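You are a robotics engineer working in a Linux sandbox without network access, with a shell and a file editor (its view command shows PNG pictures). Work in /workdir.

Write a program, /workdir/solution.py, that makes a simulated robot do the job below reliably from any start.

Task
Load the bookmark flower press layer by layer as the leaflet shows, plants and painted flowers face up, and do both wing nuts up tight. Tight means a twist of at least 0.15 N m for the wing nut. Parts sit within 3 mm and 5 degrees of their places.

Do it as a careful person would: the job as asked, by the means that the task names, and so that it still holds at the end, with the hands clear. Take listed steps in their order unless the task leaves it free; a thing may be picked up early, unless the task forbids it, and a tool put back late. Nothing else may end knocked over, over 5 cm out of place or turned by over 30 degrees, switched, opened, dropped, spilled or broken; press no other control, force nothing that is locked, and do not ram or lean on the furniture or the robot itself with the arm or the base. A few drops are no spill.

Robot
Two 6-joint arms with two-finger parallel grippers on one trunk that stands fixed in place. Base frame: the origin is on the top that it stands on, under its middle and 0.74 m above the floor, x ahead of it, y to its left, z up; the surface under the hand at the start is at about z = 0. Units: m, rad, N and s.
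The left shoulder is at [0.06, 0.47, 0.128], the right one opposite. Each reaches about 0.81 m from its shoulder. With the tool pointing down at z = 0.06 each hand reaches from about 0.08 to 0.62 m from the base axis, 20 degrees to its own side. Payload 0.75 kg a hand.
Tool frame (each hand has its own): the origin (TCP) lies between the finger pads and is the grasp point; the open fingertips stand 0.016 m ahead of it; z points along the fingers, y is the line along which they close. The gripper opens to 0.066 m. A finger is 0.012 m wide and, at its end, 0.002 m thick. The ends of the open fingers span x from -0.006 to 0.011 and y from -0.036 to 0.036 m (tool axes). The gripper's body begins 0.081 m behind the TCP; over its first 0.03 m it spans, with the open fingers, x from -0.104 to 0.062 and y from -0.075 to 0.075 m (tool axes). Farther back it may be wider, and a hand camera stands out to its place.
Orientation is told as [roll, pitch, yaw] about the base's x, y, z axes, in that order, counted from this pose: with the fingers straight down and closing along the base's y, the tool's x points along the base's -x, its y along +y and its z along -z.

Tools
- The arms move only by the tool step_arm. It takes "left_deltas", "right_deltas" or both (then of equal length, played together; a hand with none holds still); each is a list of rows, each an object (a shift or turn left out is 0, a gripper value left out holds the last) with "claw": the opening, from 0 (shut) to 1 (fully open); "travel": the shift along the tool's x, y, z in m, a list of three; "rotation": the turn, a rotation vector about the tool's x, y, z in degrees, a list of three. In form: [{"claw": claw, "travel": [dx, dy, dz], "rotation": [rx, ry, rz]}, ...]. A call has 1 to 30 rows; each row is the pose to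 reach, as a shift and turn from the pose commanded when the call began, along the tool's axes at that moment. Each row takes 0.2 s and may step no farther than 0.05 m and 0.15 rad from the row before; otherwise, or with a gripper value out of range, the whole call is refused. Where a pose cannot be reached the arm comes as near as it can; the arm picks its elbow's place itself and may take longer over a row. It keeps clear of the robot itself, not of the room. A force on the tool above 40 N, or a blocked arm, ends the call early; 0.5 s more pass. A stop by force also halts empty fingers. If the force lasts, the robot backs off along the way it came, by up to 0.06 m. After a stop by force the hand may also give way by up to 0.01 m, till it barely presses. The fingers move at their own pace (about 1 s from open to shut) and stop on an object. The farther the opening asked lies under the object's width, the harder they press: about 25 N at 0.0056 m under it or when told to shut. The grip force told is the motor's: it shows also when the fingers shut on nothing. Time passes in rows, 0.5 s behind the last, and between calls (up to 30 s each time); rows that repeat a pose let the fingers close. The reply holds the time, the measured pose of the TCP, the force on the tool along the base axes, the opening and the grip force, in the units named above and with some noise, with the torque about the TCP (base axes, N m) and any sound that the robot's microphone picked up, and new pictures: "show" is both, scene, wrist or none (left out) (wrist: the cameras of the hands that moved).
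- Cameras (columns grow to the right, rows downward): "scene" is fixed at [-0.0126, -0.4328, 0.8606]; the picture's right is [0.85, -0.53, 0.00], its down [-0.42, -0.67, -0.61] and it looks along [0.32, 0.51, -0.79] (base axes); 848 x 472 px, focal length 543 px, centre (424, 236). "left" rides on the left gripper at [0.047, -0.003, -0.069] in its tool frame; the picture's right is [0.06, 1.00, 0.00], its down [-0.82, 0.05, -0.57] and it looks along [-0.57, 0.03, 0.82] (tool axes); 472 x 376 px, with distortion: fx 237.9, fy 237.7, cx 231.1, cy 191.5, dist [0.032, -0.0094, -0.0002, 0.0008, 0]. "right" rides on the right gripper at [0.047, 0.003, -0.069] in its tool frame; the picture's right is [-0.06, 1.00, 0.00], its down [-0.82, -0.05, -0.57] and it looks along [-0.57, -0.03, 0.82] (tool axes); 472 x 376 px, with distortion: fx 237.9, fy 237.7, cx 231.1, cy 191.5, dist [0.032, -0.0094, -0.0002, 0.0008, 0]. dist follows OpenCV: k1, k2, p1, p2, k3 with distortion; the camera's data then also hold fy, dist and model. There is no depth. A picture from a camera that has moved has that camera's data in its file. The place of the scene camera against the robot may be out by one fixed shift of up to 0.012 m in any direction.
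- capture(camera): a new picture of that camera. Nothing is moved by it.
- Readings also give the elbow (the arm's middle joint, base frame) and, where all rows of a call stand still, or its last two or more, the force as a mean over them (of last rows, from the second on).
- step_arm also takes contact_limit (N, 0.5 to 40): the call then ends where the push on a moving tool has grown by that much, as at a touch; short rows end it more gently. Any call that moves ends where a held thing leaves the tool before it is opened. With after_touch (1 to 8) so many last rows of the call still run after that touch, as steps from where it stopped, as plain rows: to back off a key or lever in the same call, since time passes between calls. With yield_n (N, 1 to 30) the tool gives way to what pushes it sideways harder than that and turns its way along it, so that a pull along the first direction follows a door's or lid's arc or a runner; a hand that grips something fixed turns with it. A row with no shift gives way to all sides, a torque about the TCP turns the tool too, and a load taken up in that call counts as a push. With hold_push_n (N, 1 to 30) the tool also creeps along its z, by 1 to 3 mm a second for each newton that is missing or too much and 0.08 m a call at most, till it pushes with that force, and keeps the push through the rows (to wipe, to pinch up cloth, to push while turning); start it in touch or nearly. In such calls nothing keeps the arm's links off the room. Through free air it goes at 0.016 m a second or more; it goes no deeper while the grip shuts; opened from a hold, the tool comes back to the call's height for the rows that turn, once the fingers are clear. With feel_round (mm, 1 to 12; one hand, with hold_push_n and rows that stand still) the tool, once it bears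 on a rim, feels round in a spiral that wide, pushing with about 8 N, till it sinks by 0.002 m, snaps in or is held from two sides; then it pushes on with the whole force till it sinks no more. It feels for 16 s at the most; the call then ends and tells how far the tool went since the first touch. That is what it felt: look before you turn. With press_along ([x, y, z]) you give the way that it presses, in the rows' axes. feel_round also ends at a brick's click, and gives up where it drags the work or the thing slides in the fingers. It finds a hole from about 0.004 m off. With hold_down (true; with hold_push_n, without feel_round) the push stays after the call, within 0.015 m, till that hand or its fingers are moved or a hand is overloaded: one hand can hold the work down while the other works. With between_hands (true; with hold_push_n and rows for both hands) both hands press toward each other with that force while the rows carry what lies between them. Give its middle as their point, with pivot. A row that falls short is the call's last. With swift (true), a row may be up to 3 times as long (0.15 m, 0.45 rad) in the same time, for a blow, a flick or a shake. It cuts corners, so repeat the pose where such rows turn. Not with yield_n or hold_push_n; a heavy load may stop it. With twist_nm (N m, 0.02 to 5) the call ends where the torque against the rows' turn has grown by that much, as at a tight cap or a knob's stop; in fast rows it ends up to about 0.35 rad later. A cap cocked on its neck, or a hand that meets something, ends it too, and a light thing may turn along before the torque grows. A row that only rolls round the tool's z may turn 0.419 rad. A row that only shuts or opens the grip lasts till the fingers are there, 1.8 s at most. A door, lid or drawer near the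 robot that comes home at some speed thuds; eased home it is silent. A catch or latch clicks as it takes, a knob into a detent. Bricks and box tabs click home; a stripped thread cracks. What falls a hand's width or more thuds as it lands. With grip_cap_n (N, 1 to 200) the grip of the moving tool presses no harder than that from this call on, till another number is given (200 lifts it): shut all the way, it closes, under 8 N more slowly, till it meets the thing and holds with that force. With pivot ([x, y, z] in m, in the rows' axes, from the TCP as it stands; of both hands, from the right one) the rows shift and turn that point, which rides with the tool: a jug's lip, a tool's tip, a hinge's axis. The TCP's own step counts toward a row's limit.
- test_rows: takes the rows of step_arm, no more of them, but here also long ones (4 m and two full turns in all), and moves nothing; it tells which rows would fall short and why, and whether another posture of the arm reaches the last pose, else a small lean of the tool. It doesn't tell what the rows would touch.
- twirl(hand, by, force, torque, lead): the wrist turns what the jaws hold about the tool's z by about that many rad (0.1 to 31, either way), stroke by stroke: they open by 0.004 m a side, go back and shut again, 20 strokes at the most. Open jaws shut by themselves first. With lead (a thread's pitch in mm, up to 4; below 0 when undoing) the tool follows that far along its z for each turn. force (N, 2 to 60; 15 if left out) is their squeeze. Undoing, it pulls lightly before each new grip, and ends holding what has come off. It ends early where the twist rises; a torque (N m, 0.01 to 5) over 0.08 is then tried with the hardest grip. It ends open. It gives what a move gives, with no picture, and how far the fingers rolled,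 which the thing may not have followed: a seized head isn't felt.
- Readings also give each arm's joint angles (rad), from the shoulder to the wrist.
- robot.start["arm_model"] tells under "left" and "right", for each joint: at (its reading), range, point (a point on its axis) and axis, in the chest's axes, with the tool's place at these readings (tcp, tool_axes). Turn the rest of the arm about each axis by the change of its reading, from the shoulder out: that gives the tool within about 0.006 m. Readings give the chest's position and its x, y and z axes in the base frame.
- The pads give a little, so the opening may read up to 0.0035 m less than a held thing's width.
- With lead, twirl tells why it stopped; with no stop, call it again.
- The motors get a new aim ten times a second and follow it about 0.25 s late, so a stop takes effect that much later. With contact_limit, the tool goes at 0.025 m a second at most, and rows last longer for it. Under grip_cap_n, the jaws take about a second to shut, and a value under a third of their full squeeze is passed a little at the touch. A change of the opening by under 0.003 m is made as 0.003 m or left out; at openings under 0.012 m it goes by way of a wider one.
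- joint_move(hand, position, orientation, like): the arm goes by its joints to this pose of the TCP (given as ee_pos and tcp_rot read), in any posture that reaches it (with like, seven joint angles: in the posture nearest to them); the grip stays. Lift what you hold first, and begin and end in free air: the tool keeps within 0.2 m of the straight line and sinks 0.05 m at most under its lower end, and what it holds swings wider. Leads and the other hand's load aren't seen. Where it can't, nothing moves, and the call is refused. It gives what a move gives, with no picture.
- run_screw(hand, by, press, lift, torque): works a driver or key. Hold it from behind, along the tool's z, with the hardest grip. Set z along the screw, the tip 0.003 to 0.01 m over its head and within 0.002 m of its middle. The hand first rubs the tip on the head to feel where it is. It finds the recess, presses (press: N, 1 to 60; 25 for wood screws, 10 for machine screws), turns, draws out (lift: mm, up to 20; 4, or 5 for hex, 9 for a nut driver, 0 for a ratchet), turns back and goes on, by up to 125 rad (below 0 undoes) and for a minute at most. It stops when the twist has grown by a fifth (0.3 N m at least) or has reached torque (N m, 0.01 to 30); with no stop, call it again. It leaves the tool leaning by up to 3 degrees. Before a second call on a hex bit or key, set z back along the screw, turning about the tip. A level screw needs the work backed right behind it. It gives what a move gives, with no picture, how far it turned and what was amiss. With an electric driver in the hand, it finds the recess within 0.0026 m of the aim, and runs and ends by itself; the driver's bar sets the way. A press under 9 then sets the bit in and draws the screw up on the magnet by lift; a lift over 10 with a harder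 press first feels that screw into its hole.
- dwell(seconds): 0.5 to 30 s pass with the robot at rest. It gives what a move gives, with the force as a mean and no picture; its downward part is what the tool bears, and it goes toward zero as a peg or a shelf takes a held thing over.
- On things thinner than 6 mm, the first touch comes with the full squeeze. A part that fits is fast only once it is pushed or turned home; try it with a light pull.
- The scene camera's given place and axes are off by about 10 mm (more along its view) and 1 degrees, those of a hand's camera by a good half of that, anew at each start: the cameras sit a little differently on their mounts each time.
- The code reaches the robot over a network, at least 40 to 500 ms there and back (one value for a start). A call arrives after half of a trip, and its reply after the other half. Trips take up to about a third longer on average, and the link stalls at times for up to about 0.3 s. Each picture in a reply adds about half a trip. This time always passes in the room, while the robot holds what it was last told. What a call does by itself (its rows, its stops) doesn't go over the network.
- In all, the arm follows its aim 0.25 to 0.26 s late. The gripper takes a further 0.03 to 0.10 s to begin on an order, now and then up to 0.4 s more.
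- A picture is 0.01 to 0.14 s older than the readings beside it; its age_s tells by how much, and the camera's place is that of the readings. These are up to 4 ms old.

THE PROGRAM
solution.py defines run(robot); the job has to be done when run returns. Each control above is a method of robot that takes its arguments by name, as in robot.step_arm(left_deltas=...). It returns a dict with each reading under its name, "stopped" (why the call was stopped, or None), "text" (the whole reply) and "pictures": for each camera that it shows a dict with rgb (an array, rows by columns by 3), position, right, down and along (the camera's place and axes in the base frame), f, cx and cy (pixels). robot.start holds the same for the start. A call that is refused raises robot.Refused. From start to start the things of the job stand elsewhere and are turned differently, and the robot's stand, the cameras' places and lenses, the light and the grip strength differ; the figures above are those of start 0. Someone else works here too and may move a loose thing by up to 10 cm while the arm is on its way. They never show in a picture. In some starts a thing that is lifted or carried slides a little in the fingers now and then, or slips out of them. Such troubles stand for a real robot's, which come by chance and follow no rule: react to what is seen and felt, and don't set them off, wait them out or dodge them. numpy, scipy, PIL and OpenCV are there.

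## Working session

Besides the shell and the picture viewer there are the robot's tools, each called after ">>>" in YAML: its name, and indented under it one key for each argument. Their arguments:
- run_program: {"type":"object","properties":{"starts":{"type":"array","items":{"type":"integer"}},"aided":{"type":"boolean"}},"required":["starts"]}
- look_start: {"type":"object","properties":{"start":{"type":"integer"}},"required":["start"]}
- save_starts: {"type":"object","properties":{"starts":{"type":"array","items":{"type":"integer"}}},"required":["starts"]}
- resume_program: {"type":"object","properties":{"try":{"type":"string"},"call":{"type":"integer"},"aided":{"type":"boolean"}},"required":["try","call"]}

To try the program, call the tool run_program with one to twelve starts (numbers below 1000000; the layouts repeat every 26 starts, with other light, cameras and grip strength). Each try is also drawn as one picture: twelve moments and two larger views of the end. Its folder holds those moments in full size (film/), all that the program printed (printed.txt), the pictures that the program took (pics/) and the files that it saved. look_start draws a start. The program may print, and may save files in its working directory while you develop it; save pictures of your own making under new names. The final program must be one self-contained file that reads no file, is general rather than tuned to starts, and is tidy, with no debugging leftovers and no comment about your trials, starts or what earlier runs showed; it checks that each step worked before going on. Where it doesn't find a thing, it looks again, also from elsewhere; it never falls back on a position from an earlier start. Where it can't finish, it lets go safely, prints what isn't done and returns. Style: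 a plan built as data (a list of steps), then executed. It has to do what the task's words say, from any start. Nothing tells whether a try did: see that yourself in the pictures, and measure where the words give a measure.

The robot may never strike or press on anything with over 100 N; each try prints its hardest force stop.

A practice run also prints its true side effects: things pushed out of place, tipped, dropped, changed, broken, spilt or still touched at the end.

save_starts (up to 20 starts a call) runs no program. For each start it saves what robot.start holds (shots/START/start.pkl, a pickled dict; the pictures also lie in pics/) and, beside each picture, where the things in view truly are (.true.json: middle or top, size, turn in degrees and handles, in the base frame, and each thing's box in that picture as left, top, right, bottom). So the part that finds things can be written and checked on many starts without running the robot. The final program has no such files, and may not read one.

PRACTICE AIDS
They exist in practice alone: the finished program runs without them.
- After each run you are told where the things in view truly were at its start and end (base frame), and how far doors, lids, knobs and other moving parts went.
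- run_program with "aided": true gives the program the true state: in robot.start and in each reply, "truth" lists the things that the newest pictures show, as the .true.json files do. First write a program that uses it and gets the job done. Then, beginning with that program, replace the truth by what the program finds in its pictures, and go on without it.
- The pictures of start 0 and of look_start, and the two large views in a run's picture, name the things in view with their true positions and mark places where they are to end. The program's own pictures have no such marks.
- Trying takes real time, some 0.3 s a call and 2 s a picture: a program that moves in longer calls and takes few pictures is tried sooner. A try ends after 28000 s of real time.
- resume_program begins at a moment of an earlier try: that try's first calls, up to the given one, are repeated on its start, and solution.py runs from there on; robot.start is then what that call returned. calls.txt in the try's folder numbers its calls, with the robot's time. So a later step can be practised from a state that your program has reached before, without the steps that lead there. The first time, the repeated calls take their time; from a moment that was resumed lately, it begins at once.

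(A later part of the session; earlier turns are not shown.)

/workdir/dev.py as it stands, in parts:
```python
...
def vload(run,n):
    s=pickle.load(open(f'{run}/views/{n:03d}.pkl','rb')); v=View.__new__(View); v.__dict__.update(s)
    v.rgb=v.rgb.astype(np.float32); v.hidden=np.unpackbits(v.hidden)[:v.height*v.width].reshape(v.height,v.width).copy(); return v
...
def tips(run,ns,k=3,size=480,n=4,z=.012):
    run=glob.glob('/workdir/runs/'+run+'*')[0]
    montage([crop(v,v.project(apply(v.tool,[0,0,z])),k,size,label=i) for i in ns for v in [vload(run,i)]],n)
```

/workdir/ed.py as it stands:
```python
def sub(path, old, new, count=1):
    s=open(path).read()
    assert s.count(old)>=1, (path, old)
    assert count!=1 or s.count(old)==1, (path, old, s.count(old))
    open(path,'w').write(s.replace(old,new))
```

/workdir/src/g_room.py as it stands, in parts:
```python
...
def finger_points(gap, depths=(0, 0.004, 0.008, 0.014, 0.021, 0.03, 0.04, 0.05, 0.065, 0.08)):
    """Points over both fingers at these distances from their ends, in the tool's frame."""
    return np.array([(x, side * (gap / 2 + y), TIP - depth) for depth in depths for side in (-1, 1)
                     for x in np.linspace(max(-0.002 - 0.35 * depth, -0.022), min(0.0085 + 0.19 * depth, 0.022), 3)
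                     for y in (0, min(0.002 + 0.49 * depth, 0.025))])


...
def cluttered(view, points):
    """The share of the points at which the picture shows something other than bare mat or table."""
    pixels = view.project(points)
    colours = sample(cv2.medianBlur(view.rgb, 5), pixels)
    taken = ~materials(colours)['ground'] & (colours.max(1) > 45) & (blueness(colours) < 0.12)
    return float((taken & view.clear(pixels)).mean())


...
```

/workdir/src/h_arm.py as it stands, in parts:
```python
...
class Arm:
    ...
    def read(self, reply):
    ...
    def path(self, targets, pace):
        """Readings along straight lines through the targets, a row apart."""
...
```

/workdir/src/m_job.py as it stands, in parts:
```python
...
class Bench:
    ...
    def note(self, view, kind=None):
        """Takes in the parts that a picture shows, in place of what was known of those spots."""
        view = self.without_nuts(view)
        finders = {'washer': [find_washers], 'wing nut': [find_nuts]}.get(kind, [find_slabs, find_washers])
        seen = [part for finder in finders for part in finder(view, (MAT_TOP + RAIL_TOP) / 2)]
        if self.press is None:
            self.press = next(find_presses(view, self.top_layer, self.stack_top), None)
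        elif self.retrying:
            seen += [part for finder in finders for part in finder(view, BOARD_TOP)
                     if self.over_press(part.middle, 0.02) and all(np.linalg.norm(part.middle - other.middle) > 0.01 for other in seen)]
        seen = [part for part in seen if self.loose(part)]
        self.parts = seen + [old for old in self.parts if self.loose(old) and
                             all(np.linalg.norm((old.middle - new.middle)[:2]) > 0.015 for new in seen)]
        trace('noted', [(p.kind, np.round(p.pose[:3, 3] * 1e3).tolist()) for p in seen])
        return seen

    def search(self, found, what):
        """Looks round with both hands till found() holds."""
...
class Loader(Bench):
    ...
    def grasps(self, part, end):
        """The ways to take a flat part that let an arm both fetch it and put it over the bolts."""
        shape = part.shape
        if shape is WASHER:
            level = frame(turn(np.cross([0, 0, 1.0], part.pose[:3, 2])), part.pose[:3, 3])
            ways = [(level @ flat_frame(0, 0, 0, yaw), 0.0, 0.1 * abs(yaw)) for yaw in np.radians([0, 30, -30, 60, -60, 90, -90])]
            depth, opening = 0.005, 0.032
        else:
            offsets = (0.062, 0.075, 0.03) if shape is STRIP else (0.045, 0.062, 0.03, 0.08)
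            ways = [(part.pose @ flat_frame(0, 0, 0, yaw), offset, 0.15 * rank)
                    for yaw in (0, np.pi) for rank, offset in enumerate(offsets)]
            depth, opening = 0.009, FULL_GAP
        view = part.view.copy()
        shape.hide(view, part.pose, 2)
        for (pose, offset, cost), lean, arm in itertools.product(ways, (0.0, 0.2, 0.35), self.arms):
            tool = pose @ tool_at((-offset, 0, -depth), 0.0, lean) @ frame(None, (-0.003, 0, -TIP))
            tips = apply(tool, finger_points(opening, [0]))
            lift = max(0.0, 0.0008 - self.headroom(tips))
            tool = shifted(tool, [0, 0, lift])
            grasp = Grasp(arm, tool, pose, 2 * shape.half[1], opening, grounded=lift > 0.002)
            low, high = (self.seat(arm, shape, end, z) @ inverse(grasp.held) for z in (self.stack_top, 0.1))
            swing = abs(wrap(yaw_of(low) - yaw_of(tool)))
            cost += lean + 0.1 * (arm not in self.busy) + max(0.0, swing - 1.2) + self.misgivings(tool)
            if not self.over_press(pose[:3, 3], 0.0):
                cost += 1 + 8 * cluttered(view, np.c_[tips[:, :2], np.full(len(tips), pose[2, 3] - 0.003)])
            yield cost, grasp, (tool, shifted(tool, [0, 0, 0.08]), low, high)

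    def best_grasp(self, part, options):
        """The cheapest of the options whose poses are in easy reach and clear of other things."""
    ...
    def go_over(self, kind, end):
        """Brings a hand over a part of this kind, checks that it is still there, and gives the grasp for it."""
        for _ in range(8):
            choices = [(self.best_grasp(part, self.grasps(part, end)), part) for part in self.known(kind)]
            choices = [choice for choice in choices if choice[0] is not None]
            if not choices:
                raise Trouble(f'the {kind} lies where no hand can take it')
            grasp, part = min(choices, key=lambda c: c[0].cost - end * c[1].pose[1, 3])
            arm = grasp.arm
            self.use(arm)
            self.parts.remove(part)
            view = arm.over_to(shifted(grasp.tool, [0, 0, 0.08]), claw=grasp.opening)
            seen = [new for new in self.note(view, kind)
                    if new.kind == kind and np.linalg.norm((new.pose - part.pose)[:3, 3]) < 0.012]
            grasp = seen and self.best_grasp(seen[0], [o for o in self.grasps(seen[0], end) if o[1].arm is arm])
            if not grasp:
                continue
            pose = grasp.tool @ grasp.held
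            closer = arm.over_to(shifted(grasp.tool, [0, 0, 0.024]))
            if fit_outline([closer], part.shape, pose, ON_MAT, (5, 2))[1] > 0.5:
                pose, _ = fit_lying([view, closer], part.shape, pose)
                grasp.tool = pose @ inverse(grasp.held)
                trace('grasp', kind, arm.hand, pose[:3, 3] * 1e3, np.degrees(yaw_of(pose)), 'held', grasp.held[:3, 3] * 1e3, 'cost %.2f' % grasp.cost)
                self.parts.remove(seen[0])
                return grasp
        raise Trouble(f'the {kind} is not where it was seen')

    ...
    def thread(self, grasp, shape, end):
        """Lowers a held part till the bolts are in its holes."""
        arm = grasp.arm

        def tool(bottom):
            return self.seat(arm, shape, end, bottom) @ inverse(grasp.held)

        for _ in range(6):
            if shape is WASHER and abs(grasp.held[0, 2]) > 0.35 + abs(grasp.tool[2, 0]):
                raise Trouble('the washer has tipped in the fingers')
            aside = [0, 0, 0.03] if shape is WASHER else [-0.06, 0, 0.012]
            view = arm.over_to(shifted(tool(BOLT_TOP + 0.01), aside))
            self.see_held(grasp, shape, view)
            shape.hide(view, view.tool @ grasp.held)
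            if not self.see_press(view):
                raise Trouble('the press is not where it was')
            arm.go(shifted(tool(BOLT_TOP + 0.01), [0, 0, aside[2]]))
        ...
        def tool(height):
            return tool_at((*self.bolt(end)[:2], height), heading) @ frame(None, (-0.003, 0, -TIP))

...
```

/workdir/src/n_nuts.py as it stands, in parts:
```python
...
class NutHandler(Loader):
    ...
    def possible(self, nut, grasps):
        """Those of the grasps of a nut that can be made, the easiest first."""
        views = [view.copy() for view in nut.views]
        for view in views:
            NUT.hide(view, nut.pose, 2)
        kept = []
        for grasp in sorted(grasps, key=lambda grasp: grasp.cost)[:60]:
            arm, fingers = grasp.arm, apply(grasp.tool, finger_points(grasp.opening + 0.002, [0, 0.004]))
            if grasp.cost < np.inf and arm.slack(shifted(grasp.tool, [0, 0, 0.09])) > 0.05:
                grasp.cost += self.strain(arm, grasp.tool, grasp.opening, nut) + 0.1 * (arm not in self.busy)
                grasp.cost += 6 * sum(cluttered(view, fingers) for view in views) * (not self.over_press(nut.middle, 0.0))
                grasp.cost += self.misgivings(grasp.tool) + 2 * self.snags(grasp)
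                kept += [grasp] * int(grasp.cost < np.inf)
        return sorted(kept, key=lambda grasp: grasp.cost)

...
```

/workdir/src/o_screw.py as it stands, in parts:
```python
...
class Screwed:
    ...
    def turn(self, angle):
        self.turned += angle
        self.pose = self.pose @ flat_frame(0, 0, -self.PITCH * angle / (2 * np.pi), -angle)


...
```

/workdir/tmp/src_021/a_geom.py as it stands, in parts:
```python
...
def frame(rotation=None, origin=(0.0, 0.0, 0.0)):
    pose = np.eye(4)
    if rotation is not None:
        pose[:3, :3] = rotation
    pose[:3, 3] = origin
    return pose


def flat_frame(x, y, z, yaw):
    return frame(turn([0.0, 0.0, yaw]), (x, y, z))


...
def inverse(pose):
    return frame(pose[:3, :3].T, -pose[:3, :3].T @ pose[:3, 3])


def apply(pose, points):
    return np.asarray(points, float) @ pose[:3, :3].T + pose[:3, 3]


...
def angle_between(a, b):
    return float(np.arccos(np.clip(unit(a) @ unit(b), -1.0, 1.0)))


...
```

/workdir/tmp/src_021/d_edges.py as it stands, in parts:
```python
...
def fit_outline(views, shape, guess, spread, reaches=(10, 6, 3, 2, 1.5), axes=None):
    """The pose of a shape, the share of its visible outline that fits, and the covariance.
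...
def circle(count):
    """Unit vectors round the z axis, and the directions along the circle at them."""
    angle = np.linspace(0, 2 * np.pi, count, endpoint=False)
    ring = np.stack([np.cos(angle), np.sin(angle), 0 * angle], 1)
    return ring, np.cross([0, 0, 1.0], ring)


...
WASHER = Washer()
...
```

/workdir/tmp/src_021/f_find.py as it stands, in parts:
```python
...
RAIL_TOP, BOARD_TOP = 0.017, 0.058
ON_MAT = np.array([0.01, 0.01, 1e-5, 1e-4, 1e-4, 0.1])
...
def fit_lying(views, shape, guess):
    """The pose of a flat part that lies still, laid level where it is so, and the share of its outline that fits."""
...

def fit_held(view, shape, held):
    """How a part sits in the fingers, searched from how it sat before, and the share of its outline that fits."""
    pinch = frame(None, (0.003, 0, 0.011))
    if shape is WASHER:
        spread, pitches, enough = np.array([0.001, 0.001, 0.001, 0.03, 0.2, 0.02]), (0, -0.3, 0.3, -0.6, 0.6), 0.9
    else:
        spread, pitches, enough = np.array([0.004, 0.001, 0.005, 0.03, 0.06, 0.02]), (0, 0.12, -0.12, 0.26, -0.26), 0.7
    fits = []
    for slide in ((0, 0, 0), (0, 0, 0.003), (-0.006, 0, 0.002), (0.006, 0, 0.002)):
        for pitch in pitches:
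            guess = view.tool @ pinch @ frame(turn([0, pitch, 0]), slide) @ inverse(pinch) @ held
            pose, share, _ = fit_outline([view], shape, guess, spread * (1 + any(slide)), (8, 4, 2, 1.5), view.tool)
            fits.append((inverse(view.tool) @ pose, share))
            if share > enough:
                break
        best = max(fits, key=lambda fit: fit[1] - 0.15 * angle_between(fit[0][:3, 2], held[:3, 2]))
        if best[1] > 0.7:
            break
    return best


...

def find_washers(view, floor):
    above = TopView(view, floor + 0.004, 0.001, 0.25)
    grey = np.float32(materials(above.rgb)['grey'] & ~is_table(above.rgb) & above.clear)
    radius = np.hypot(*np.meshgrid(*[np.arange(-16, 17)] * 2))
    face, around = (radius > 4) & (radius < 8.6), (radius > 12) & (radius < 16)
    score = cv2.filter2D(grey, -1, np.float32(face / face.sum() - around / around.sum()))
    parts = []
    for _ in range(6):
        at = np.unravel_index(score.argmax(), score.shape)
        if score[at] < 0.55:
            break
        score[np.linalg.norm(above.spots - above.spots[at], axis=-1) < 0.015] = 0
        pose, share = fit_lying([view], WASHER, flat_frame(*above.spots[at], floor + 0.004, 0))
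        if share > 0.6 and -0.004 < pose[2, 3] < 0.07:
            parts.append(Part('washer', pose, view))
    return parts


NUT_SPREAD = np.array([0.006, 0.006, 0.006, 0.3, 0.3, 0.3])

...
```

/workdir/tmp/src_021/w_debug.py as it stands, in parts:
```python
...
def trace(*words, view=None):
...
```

View /workdir/tmp/a.png

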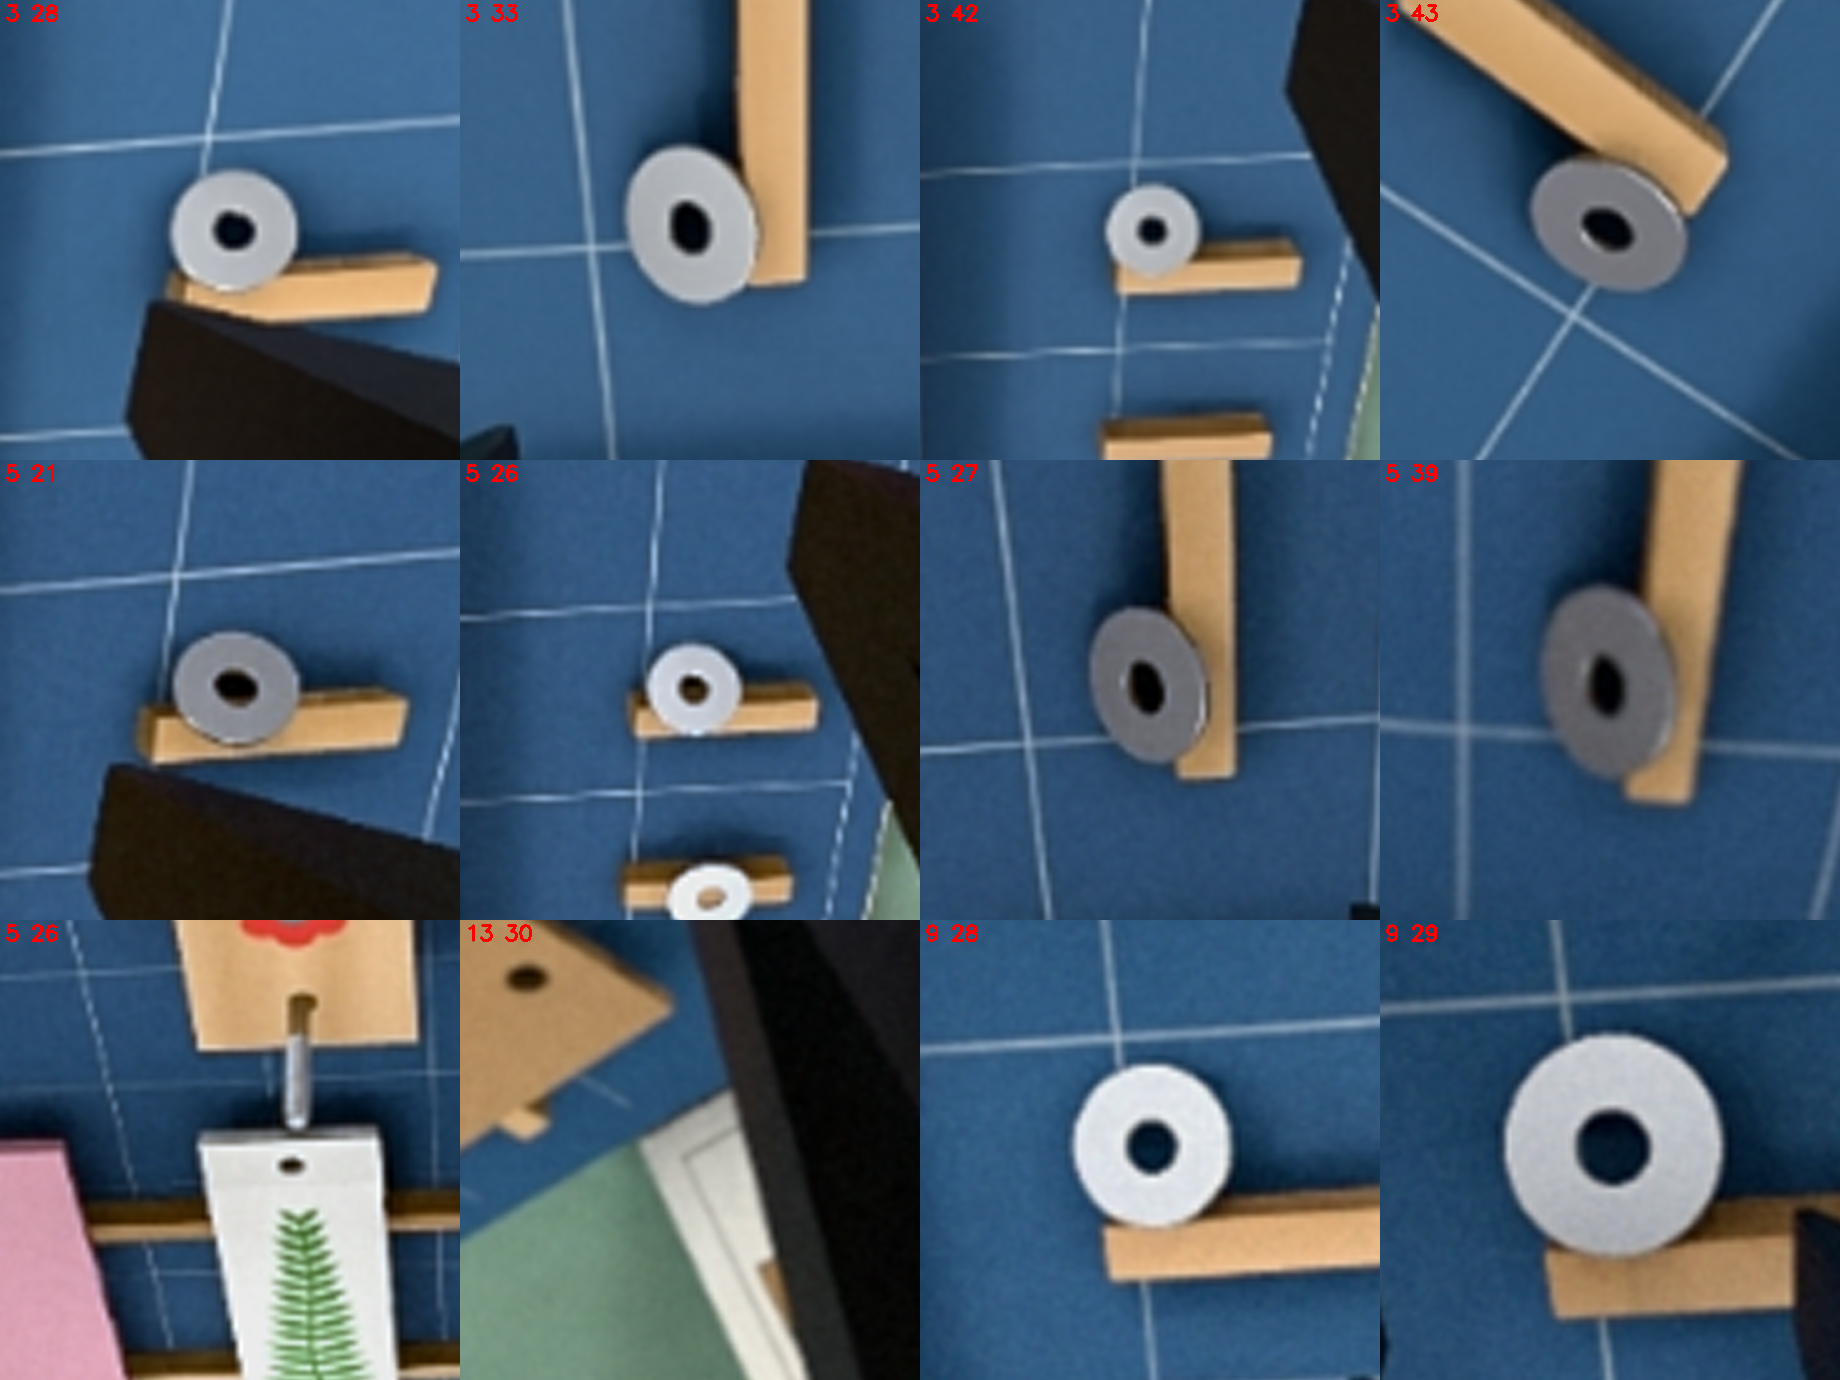

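```bash
cd /workdir; cat > tmp/edit.py <<'EOF'
from ed import sub
J,F,N='src/m_job.py','src/f_find.py','src/n_nuts.py'
sub(F,'''def fit_held(view, shape, held):''','''def fit_leaning(views, shape, guess):
    """Like fit_lying, but a washer may also lean steeply against something."""
    pose, share = fit_lying(views, shape, guess)
    if shape is not WASHER or share > 0.88:
        return pose, share
    spread = np.array([0.01, 0.01, 0.008, 0.4, 0.4, 0.4])
    fits = [fit_outline(views, shape, frame(turn(0.7 * way), guess[:3, 3]), spread)[:2] for way in circle(6)[0]]
    leaning = max(fits, key=lambda fit: fit[1])
    return leaning if leaning[1] > share + 0.12 and leaning[0][2, 2] > 0.1 else (pose, share)


def fit_held(view, shape, held):''')
sub(F,"def find_washers(view, floor):\n","def find_washers(view, floor, fit=fit_lying, least=0.55):\n")
sub(F,"if score[at] < 0.55:","if score[at] < least:")
sub(F,"pose, share = fit_lying([view], WASHER, flat_frame(*above","pose, share = fit([view], WASHER, flat_frame(*above")
sub(F,'''NUT_SPREAD =''','''def find_leaning_washers(view, floor):
    return find_washers(view, floor, fit_leaning, 0.3)


NUT_SPREAD =''')
sub(J,"finders = {'washer': [find_washers],","finders = {'washer': [find_leaning_washers if self.retrying else find_washers],")
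sub(J,'''        if shape is WASHER:
            level = frame(''','''        if shape is WASHER and part.pose[2, 2] < 0.96:
            x, y, z = part.pose[:3, 2]
            uphill = flat_frame(*part.pose[:3, 3], np.arctan2(-y, -x)) @ frame(turn([0, -np.arccos(z), 0]))
            ways = [(uphill, 0.0025, 0.0), (uphill @ flat_frame(0, 0, 0, np.pi), -0.0025, 0.0)]
            depth, opening = 0.003, 0.028
        elif shape is WASHER:
            level = frame(''')
sub(J,"for yaw in np.radians([0, 30, -30, 60, -60, 90, -90])]\n            depth, opening = 0.005, 0.032","for yaw in np.radians([0, 30, -30, 60, -60, 90, -90])]\n            depth, opening = 0.005, 0.03")
sub(J,'''                cost += 1 + 8 * cluttered(view, np.c_[tips[:, :2], np.full(len(tips), pose[2, 3] - 0.003)])
''','''                spots = apply(tool, finger_points(opening + 0.002, [0]))[:, :2]
                cost += 1 + 4 * sum(cluttered(view, np.insert(spots, 2, z, 1)) for z in (pose[2, 3] - 0.003, RAIL_TOP))
''')
sub(J,'''            grasp = seen and self.best_grasp(seen[0], [o for o in self.grasps(seen[0], end) if o[1].arm is arm])
            if not grasp:
                continue
''','''            if seen and seen[0].pose[2, 2] < 0.96:
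                seen[0].pose, _ = fit_leaning([part.view, view], part.shape, seen[0].pose)
            grasp = seen and self.best_grasp(seen[0], [o for o in self.grasps(seen[0], end) if o[1].arm is arm])
            if not grasp:
                continue
''')
sub(J,'''            if fit_outline([closer], part.shape, pose, ON_MAT, (5, 2))[1] > 0.5:
                pose, _ = fit_lying([view, closer], part.shape, pose)
                grasp.tool = pose @ inverse(grasp.held)
''','''            found, _ = fit_leaning([view, closer], part.shape, pose)
            if angle_between(found[:3, 2], pose[:3, 2]) > 0.2:
                seen[0].pose = found
            elif fit_outline([closer], part.shape, found, ON_MAT, (5, 2))[1] > 0.5:
                if part.shape is WASHER:
                    found = frame(turn(np.cross(pose[:3, 2], found[:3, 2])) @ pose[:3, :3], found[:3, 3])
                pose = found
                grasp.tool = pose @ inverse(grasp.held)
''')
sub(J,"if shape is WASHER and abs(grasp.held[0, 2]) > 0.35 + abs(grasp.tool[2, 0]):","if shape is WASHER and abs(grasp.held[0, 2]) > 0.55:")
sub(N,"finger_points(grasp.opening + 0.002, [0, 0.004]))\n            if grasp.cost","finger_points(grasp.opening + 0.002, [0, 0.004, 0.008]))\n            if grasp.cost")
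EOF
python tmp/edit.py; cat > exp/e17.py <<'EOF'
import sys,time
sys.path.insert(0,'/workdir')
from dev import *
def d(p): return '%s n%s'%(np.round(p[:3,3]*1e3,1),np.round(p[:3,2],2))
for r,ns in (('022_start3',(28,33,42,43)),('022_start5',(21,26,27,39)),('022_start9',(28,29))):
    V=[vload('runs/'+r,n) for n in ns]; P=[]
    for n,v in zip(ns,V):
        t=time.time(); ps=find_leaning_washers(v,.0125); print(r,n,[d(p.pose) for p in ps],'%.1fs'%(time.time()-t))
        P.append([p.pose for p in ps if np.linalg.norm(p.pose[:2,3]-[-.104,-.035])<.012])
    for i in range(len(V)-1):
        if P[i+1]:
            p,s=fit_leaning(V[i:i+2],WASHER,P[i+1][0]); print('   pair',ns[i:i+2],d(p),'%.2f'%s)
import re
for run in sorted(glob.glob('runs/021_*')):
    L=open(run+'/trace.txt').read().split('\n')
    for i,l in enumerate(L):
        if 'grasp washer' in l:
            n=int(re.search(r' v(\d+) ',L[i-1]).group(1)); V=[vload(run,n-1),vload(run,n)]
            pos=np.array([float(x) for x in re.search(r'\[(.*?)\]',l).group(1).split()])/1e3
            p,s=fit_leaning(V,WASHER,frame(None,pos)); ps=find_leaning_washers(V[0],.0125)
            print(run[-7:],d(p),'%.2f'%s,[d(q.pose) for q in ps if q.pose[2,2]<.99 or abs(q.pose[0,3]+.115)>.002])
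EOF
python exp/e17.py
```

```text
022_start3 28 ['[-103.7  -35.6   11.7] n[-0.01 -0.55  0.84]', '[163.1 -58.7  16.8] n[ 0.74 -0.    0.67]', '[ 12.9 166.3  15.1] n[-0.07  0.58  0.81]', '[-21.9 165.   16. ] n[-0.01  0.55  0.84]'] 1.2s
022_start3 33 ['[-115.1   24.8   19. ] n[0. 0. 1.]', '[-102.   -36.3   13.1] n[ 0.01 -0.54  0.84]', '[ -26.9 -229.4   14.2] n[ 0.79 -0.03  0.61]', '[ 154.  -110.    19.6] n[ 0.47 -0.    0.89]'] 0.8s
022_start3 42 ['[-101.2  -38.4   19. ] n[ 0. -0.  1.]', '[-13.4 -75.2  19. ] n[-0. -0.  1.]', '[-17.6 165.6  13.8] n[0.09 0.57 0.82]', '[ 15.2 167.5  15.1] n[0.02 0.57 0.82]'] 0.8s
022_start3 43 ['[-102.   -36.6   12.7] n[ 0.01 -0.51  0.86]', '[ -27.6 -310.    13.3] n[ 0.8  -0.08  0.6 ]', '[  22.3 -286.8   20.8] n[0.68 0.01 0.73]', '[  15.8 -236.8   12.6] n[ 0.27 -0.43  0.86]'] 0.9s
   pair (28, 33) [-102.4  -36.2   14.4] n[ 0.   -0.56  0.83] 0.99
   pair (33, 42) [-102.4  -36.2   14.4] n[ 0.03 -0.54  0.84] 0.99
   pair (42, 43) [-102.4  -36.1   14.3] n[-0.   -0.53  0.85] 0.97
022_start5 21 ['[-108.5  -32.3   13.9] n[-0.03 -0.66  0.75]', '[163.1 -55.1  16.6] n[ 0.73 -0.01  0.68]', '[ 12.7 167.6  14.8] n[0.02 0.63 0.78]', '[-20.4 167.4  15.1] n[0.04 0.62 0.79]'] 0.9s
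022_start5 26 ['[-115.    24.7   19. ] n[-0.  0.  1.]', '[-107.6  -32.6   15.7] n[-0.05 -0.63  0.78]', '[ 162.2 -136.    17.9] n[ 0.73 -0.    0.68]'] 0.8s
022_start5 27 ['[-115.2   24.8   19. ] n[0. 0. 1.]', '[-106.9  -32.8   13.7] n[ 0.01 -0.67  0.74]', '[ -27.2 -212.    15.1] n[ 0.81 -0.03  0.59]', '[ 153.6 -116.    19.4] n[ 0.47 -0.03  0.88]'] 0.8s
022_start5 39 ['[-107.3  -31.6   13.9] n[-0.48  0.53  0.7 ]', '[147.2 -91.3  13.3] n[ 0.47 -0.01  0.88]', '[174.   77.4   9.8] n[ 0.46 -0.01  0.89]', '[ 175.3 -103.8   16.4] n[-0.11 -0.98  0.14]'] 0.9s
   pair (21, 26) [-107.7  -32.6   15.7] n[-0.05 -0.65  0.76] 0.98
   pair (26, 27) [-107.5  -32.7   15.7] n[ 0.01 -0.68  0.73] 0.96
   pair (27, 39) [-106.7  -32.    12.2] n[-0.41  0.62  0.67] 0.81
022_start9 28 ['[-102.   -36.3   10. ] n[-0. -0.  1.]', '[-115.1   24.8   19. ] n[0. 0. 1.]', '[  9.8 232.8  11.5] n[0.86 0.05 0.51]', '[-18.9 167.3  16.7] n[0.01 0.53 0.85]', '[  2.8 194.   20. ] n[0.29 0.39 0.87]'] 0.7s
022_start9 29 ['[-102.4  -37.7   14.5] n[-0.01 -0.11  0.99]', '[-115.1   24.5   19. ] n[-0.  0.  1.]'] 0.1s
   pair (28, 29) [-102.3  -37.4   13.6] n[-0.02 -0.18  0.98] 0.99
_start1 [-115.3  -25.    19. ] n[ 0. -0.  1.] 0.99 ['[-24.7  -1.6  17.6] n[ 0.78 -0.01  0.63]', '[-24.7 -68.5  17.6] n[0.78 0.   0.63]', '[ 154.  -142.2   19.7] n[ 0.47 -0.01  0.88]']
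_start1 [-115.3   25.    19. ] n[0. 0. 1.] 0.99 ['[154.4 -44.3  19.3] n[0.48 0.02 0.87]', '[152.6 109.2  19. ] n[-0.  0.  1.]', '[-24.1  56.4  17.5] n[ 0.76 -0.01  0.65]', '[-25.8  -0.3  17.2] n[0.41 0.22 0.89]', '[-25.3  27.1  18.7] n[ 0.76 -0.01  0.65]']
start10 [-115.2  -25.    19. ] n[ 0. -0.  1.] 0.99 ['[ 153.7 -118.3   19.3] n[0.44 0.01 0.9 ]', '[-26.2   2.   17.1] n[ 0.29 -0.02  0.96]', '[-26.9 -60.   17.5] n[0.3  0.19 0.93]']
start10 [-115.2   25.    19. ] n[ 0. -0.  1.] 1.00 ['[153.7  87.9  19.7] n[0.45 0.02 0.89]', '[153.8 -74.3  19.4] n[ 0.45 -0.03  0.89]', '[-26.2 -16.   17.6] n[0.35 0.08 0.93]', '[-25.8  47.2  17.9] n[0.37 0.07 0.93]']
start10 [-25.7 -71.6  60. ] n[ 0. -0.  1.] 0.97 ['[-25.7 -71.6  60. ] n[ 0. -0.  1.]', '[ 228.  -106.1   16.7] n[-0.53 -0.72  0.45]']
start10 [-23.5 -66.   60. ] n[0. 0. 1.] 0.76 ['[ 264.8 -249.5   16.4] n[0.06 0.84 0.55]', '[201.   84.1   8.9] n[ 0.62 -0.21  0.75]', '[262.9  82.5  14.8] n[ 0.54 -0.24  0.81]', '[233.5  12.4  13.5] n[ 0.54 -0.22  0.81]']
start10 [-18.6 -63.5  60. ] n[0. 0. 1.] 0.76 ['[233.7  10.6  13. ] n[ 0.55 -0.29  0.79]', '[266.9  89.3  14.1] n[ 0.54 -0.23  0.81]', '[199.9  78.   19. ] n[-0.  0.  1.]', '[ -3.4 -83.2  40.5] n[-0.07  0.04  1.  ]', '[ 267.6 -252.5   17. ] n[0.14 0.84 0.52]', '[187.4  78.9  18.1] n[ 0.62 -0.21  0.75]']
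start10 [-16.8 -63.1  60. ] n[0. 0. 1.] 0.83 ['[248.2 174.5  15.5] n[0.29 0.37 0.88]', '[ 161.2 -118.7   17.6] n[ 0.66 -0.01  0.75]', '[-13.2 -57.   46.5] n[-0.06 -0.07  1.  ]', '[157.3 112.7  19. ] n[ 0. -0.  1.]']
start10 [-16.8 -63.5  60. ] n[0. 0. 1.] 0.76 ['[-12.9 -56.6  45.5] n[-0.06 -0.06  1.  ]', '[ 160.8 -119.2   18. ] n[ 0.65 -0.    0.76]', '[153.5 101.6  13.8] n[0.68 0.02 0.73]', '[250.  173.8  16.7] n[0.07 0.52 0.85]']
start10 [ -9.4 -67.3  60. ] n[0. 0. 1.] 0.86 ['[ 158.4 -101.4   18.1] n[0.53 0.08 0.84]', '[159.6 -23.3  19. ] n[0.63 0.01 0.78]', '[190.2 106.8  21.1] n[0.6  0.01 0.8 ]']
start10 [ -8.9 -64.7  60. ] n[ 0. -0.  1.] 0.93 ['[192.  100.8  19.1] n[ 0.66 -0.19  0.73]', '[ -9.  -64.8  60. ] n[0. 0. 1.]']
start12 [-115.3  -25.1   19. ] n[0. 0. 1.] 1.00 ['[-27.4 -59.2  17.2] n[0.32 0.05 0.95]', '[153.3  54.3  19.7] n[0.42 0.07 0.9 ]', '[-25.2 -29.9  16.4] n[ 0.27 -0.44  0.86]']
start12 [-115.3   25.    19. ] n[ 0. -0.  1.] 0.99 ['[154.3  93.4  19.1] n[0.45 0.02 0.89]', '[154.4 -61.7  19.2] n[0.46 0.   0.89]', '[-26.5 -12.4  18.2] n[0.31 0.04 0.95]', '[-25.8  49.2  17.6] n[ 0.29 -0.06  0.95]', '[-26.    5.7  17.6] n[0.3  0.12 0.95]']
start14 [-115.3  -25.1   19. ] n[0. 0. 1.] 1.00 ['[152.3 -77.3  19.4] n[0.45 0.01 0.89]', '[-26.  -43.1  17.4] n[0.36 0.05 0.93]', '[152.7  83.3  19.8] n[0.44 0.01 0.9 ]', '[-24.8  10.6  16.3] n[ 0.77 -0.44  0.47]']
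start14 [-115.3   24.9   19. ] n[0. 0. 1.] 0.97 ['[-26.7   3.7  17.2] n[0.29 0.2  0.94]', '[152.  -30.3  20. ] n[ 0.44 -0.01  0.9 ]', '[-24.5  61.9  20.1] n[ 0.66 -0.06  0.75]']
start15 [-115.2  -25.    19. ] n[ 0. -0.  1.] 1.00 ['[-29.3 -58.9  16.3] n[0.74 0.02 0.67]', '[-25.7  -2.6  17.6] n[ 0.77 -0.02  0.64]']
start15 [-115.3   25.    19. ] n[ 0. -0.  1.] 1.00 ['[152.9 -62.8  19.7] n[0.45 0.   0.89]']
start17 [-115.3  -25.    19. ] n[ 0. -0.  1.] 1.00 ['[ 155.  -119.6   19.3] n[ 0.5  -0.01  0.87]', '[-30.  -59.3  15.7] n[ 0.62 -0.01  0.78]', '[ 164.1 -128.2   14.2] n[ 0.48 -0.05  0.87]']
start17 [-115.3   24.9   19. ] n[0. 0. 1.] 1.00 ['[153.7 -43.2  19.6] n[ 0.46 -0.03  0.89]', '[147.5 111.3  13.3] n[ 0.49 -0.01  0.87]', '[-26.2  -3.8  17.7] n[0.28 0.31 0.91]', '[-25.5  56.4  17.1] n[ 0.28 -0.31  0.91]']
_start2 [-115.3  -25.1   19. ] n[0. 0. 1.] 0.99 ['[152.4 -87.4  20.1] n[ 0.44 -0.01  0.9 ]', '[153.   80.2  19.8] n[ 0.46 -0.    0.89]', '[-27.  -47.9  15.5] n[ 0.77 -0.03  0.64]', '[-27.4  15.8  17.9] n[ 0.32 -0.08  0.94]']
_start2 [-115.3   24.9   19. ] n[0. 0. 1.] 1.00 ['[155.6 -24.4  19.2] n[0.48 0.01 0.88]', '[-28.8  65.   16.5] n[0.78 0.05 0.63]', '[-28.4   4.3  18.5] n[0.4  0.09 0.91]']
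start20 [-115.4  -25.    19. ] n[ 0. -0.  1.] 0.94 ['[151.1  54.6  19.4] n[0.21 0.37 0.91]', '[ 152.4 -131.9   19.8] n[ 0.43 -0.    0.9 ]', '[-27.9  -0.7  17.1] n[ 0.67 -0.02  0.75]']
start20 [-115.3   24.9   19. ] n[0. 0. 1.] 0.97 ['[152.8 -24.7  19.9] n[ 0.46 -0.    0.89]', '[-27.3  11.   18.1] n[ 0.62 -0.13  0.77]', '[-26.1  70.7  17.5] n[ 0.45 -0.3   0.84]', '[-26.2  37.4  18.6] n[0.66 0.02 0.75]']
start21 [-115.4  -25.    19. ] n[ 0. -0.  1.] 0.99 ['[ 156.7 -117.6   17.9] n[ 0.46 -0.01  0.89]', '[-27.7  -2.3  14.7] n[0.68 0.23 0.7 ]', '[-29.1 -58.6  14.4] n[0.65 0.06 0.76]']
start21 [-115.3   24.9   19. ] n[0. 0. 1.] 0.94 ['[153.  -44.4  19.8] n[0.45 0.01 0.9 ]', '[-25.2  70.7  17.2] n[ 0.41 -0.24  0.88]', '[-25.9  -4.4  18. ] n[0.41 0.17 0.9 ]', '[152.5  -4.4  19.9] n[0.46 0.03 0.89]']
start24 [-115.2  -25.1   19. ] n[ 0. -0.  1.] 1.00 ['[-23.9 -64.5  17.4] n[ 0.75 -0.01  0.66]', '[-23.6   3.2  17.7] n[0.76 0.01 0.65]']
start24 [-115.2   24.9   19. ] n[0. 0. 1.] 1.00 ['[-23.6  -6.   17.3] n[ 0.76 -0.02  0.65]', '[152.9 -69.   20.3] n[ 0.45 -0.01  0.89]', '[151.3 120.4  19.4] n[-0.26 -0.11  0.96]', '[-23.5   8.7  17.4] n[0.76 0.03 0.65]']
_start3 [-115.3  -25.    19. ] n[ 0. -0.  1.] 0.99 ['[154.3  58.5  19.3] n[ 0.47 -0.01  0.88]', '[ 153.7 -104.1   19.5] n[ 0.46 -0.    0.89]']
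_start3 [-115.3   24.9   19. ] n[ 0. -0.  1.] 0.99 ['[153.3 -56.8  19.8] n[ 0.46 -0.03  0.89]', '[-26.   55.9  17.2] n[0.29 0.15 0.94]']
_start4 [-115.3  -25.1   19. ] n[0. 0. 1.] 0.99 ['[154.   62.6  20.2] n[0.42 0.06 0.91]', '[ 155.3 -107.6   20.5] n[ 0.46 -0.01  0.89]', '[-30.4   6.2  16.1] n[ 0.64 -0.08  0.76]', '[154.  -78.6  21. ] n[0.46 0.01 0.89]']
_start4 [-115.3   25.    19. ] n[0. 0. 1.] 0.99 ['[ 0.8 68.5 12.6] n[ 0.7  -0.    0.71]', '[74.9 89.8 18.7] n[0.57 0.04 0.82]', '[154.5 -61.8  20.6] n[ 0.44 -0.    0.9 ]']
```

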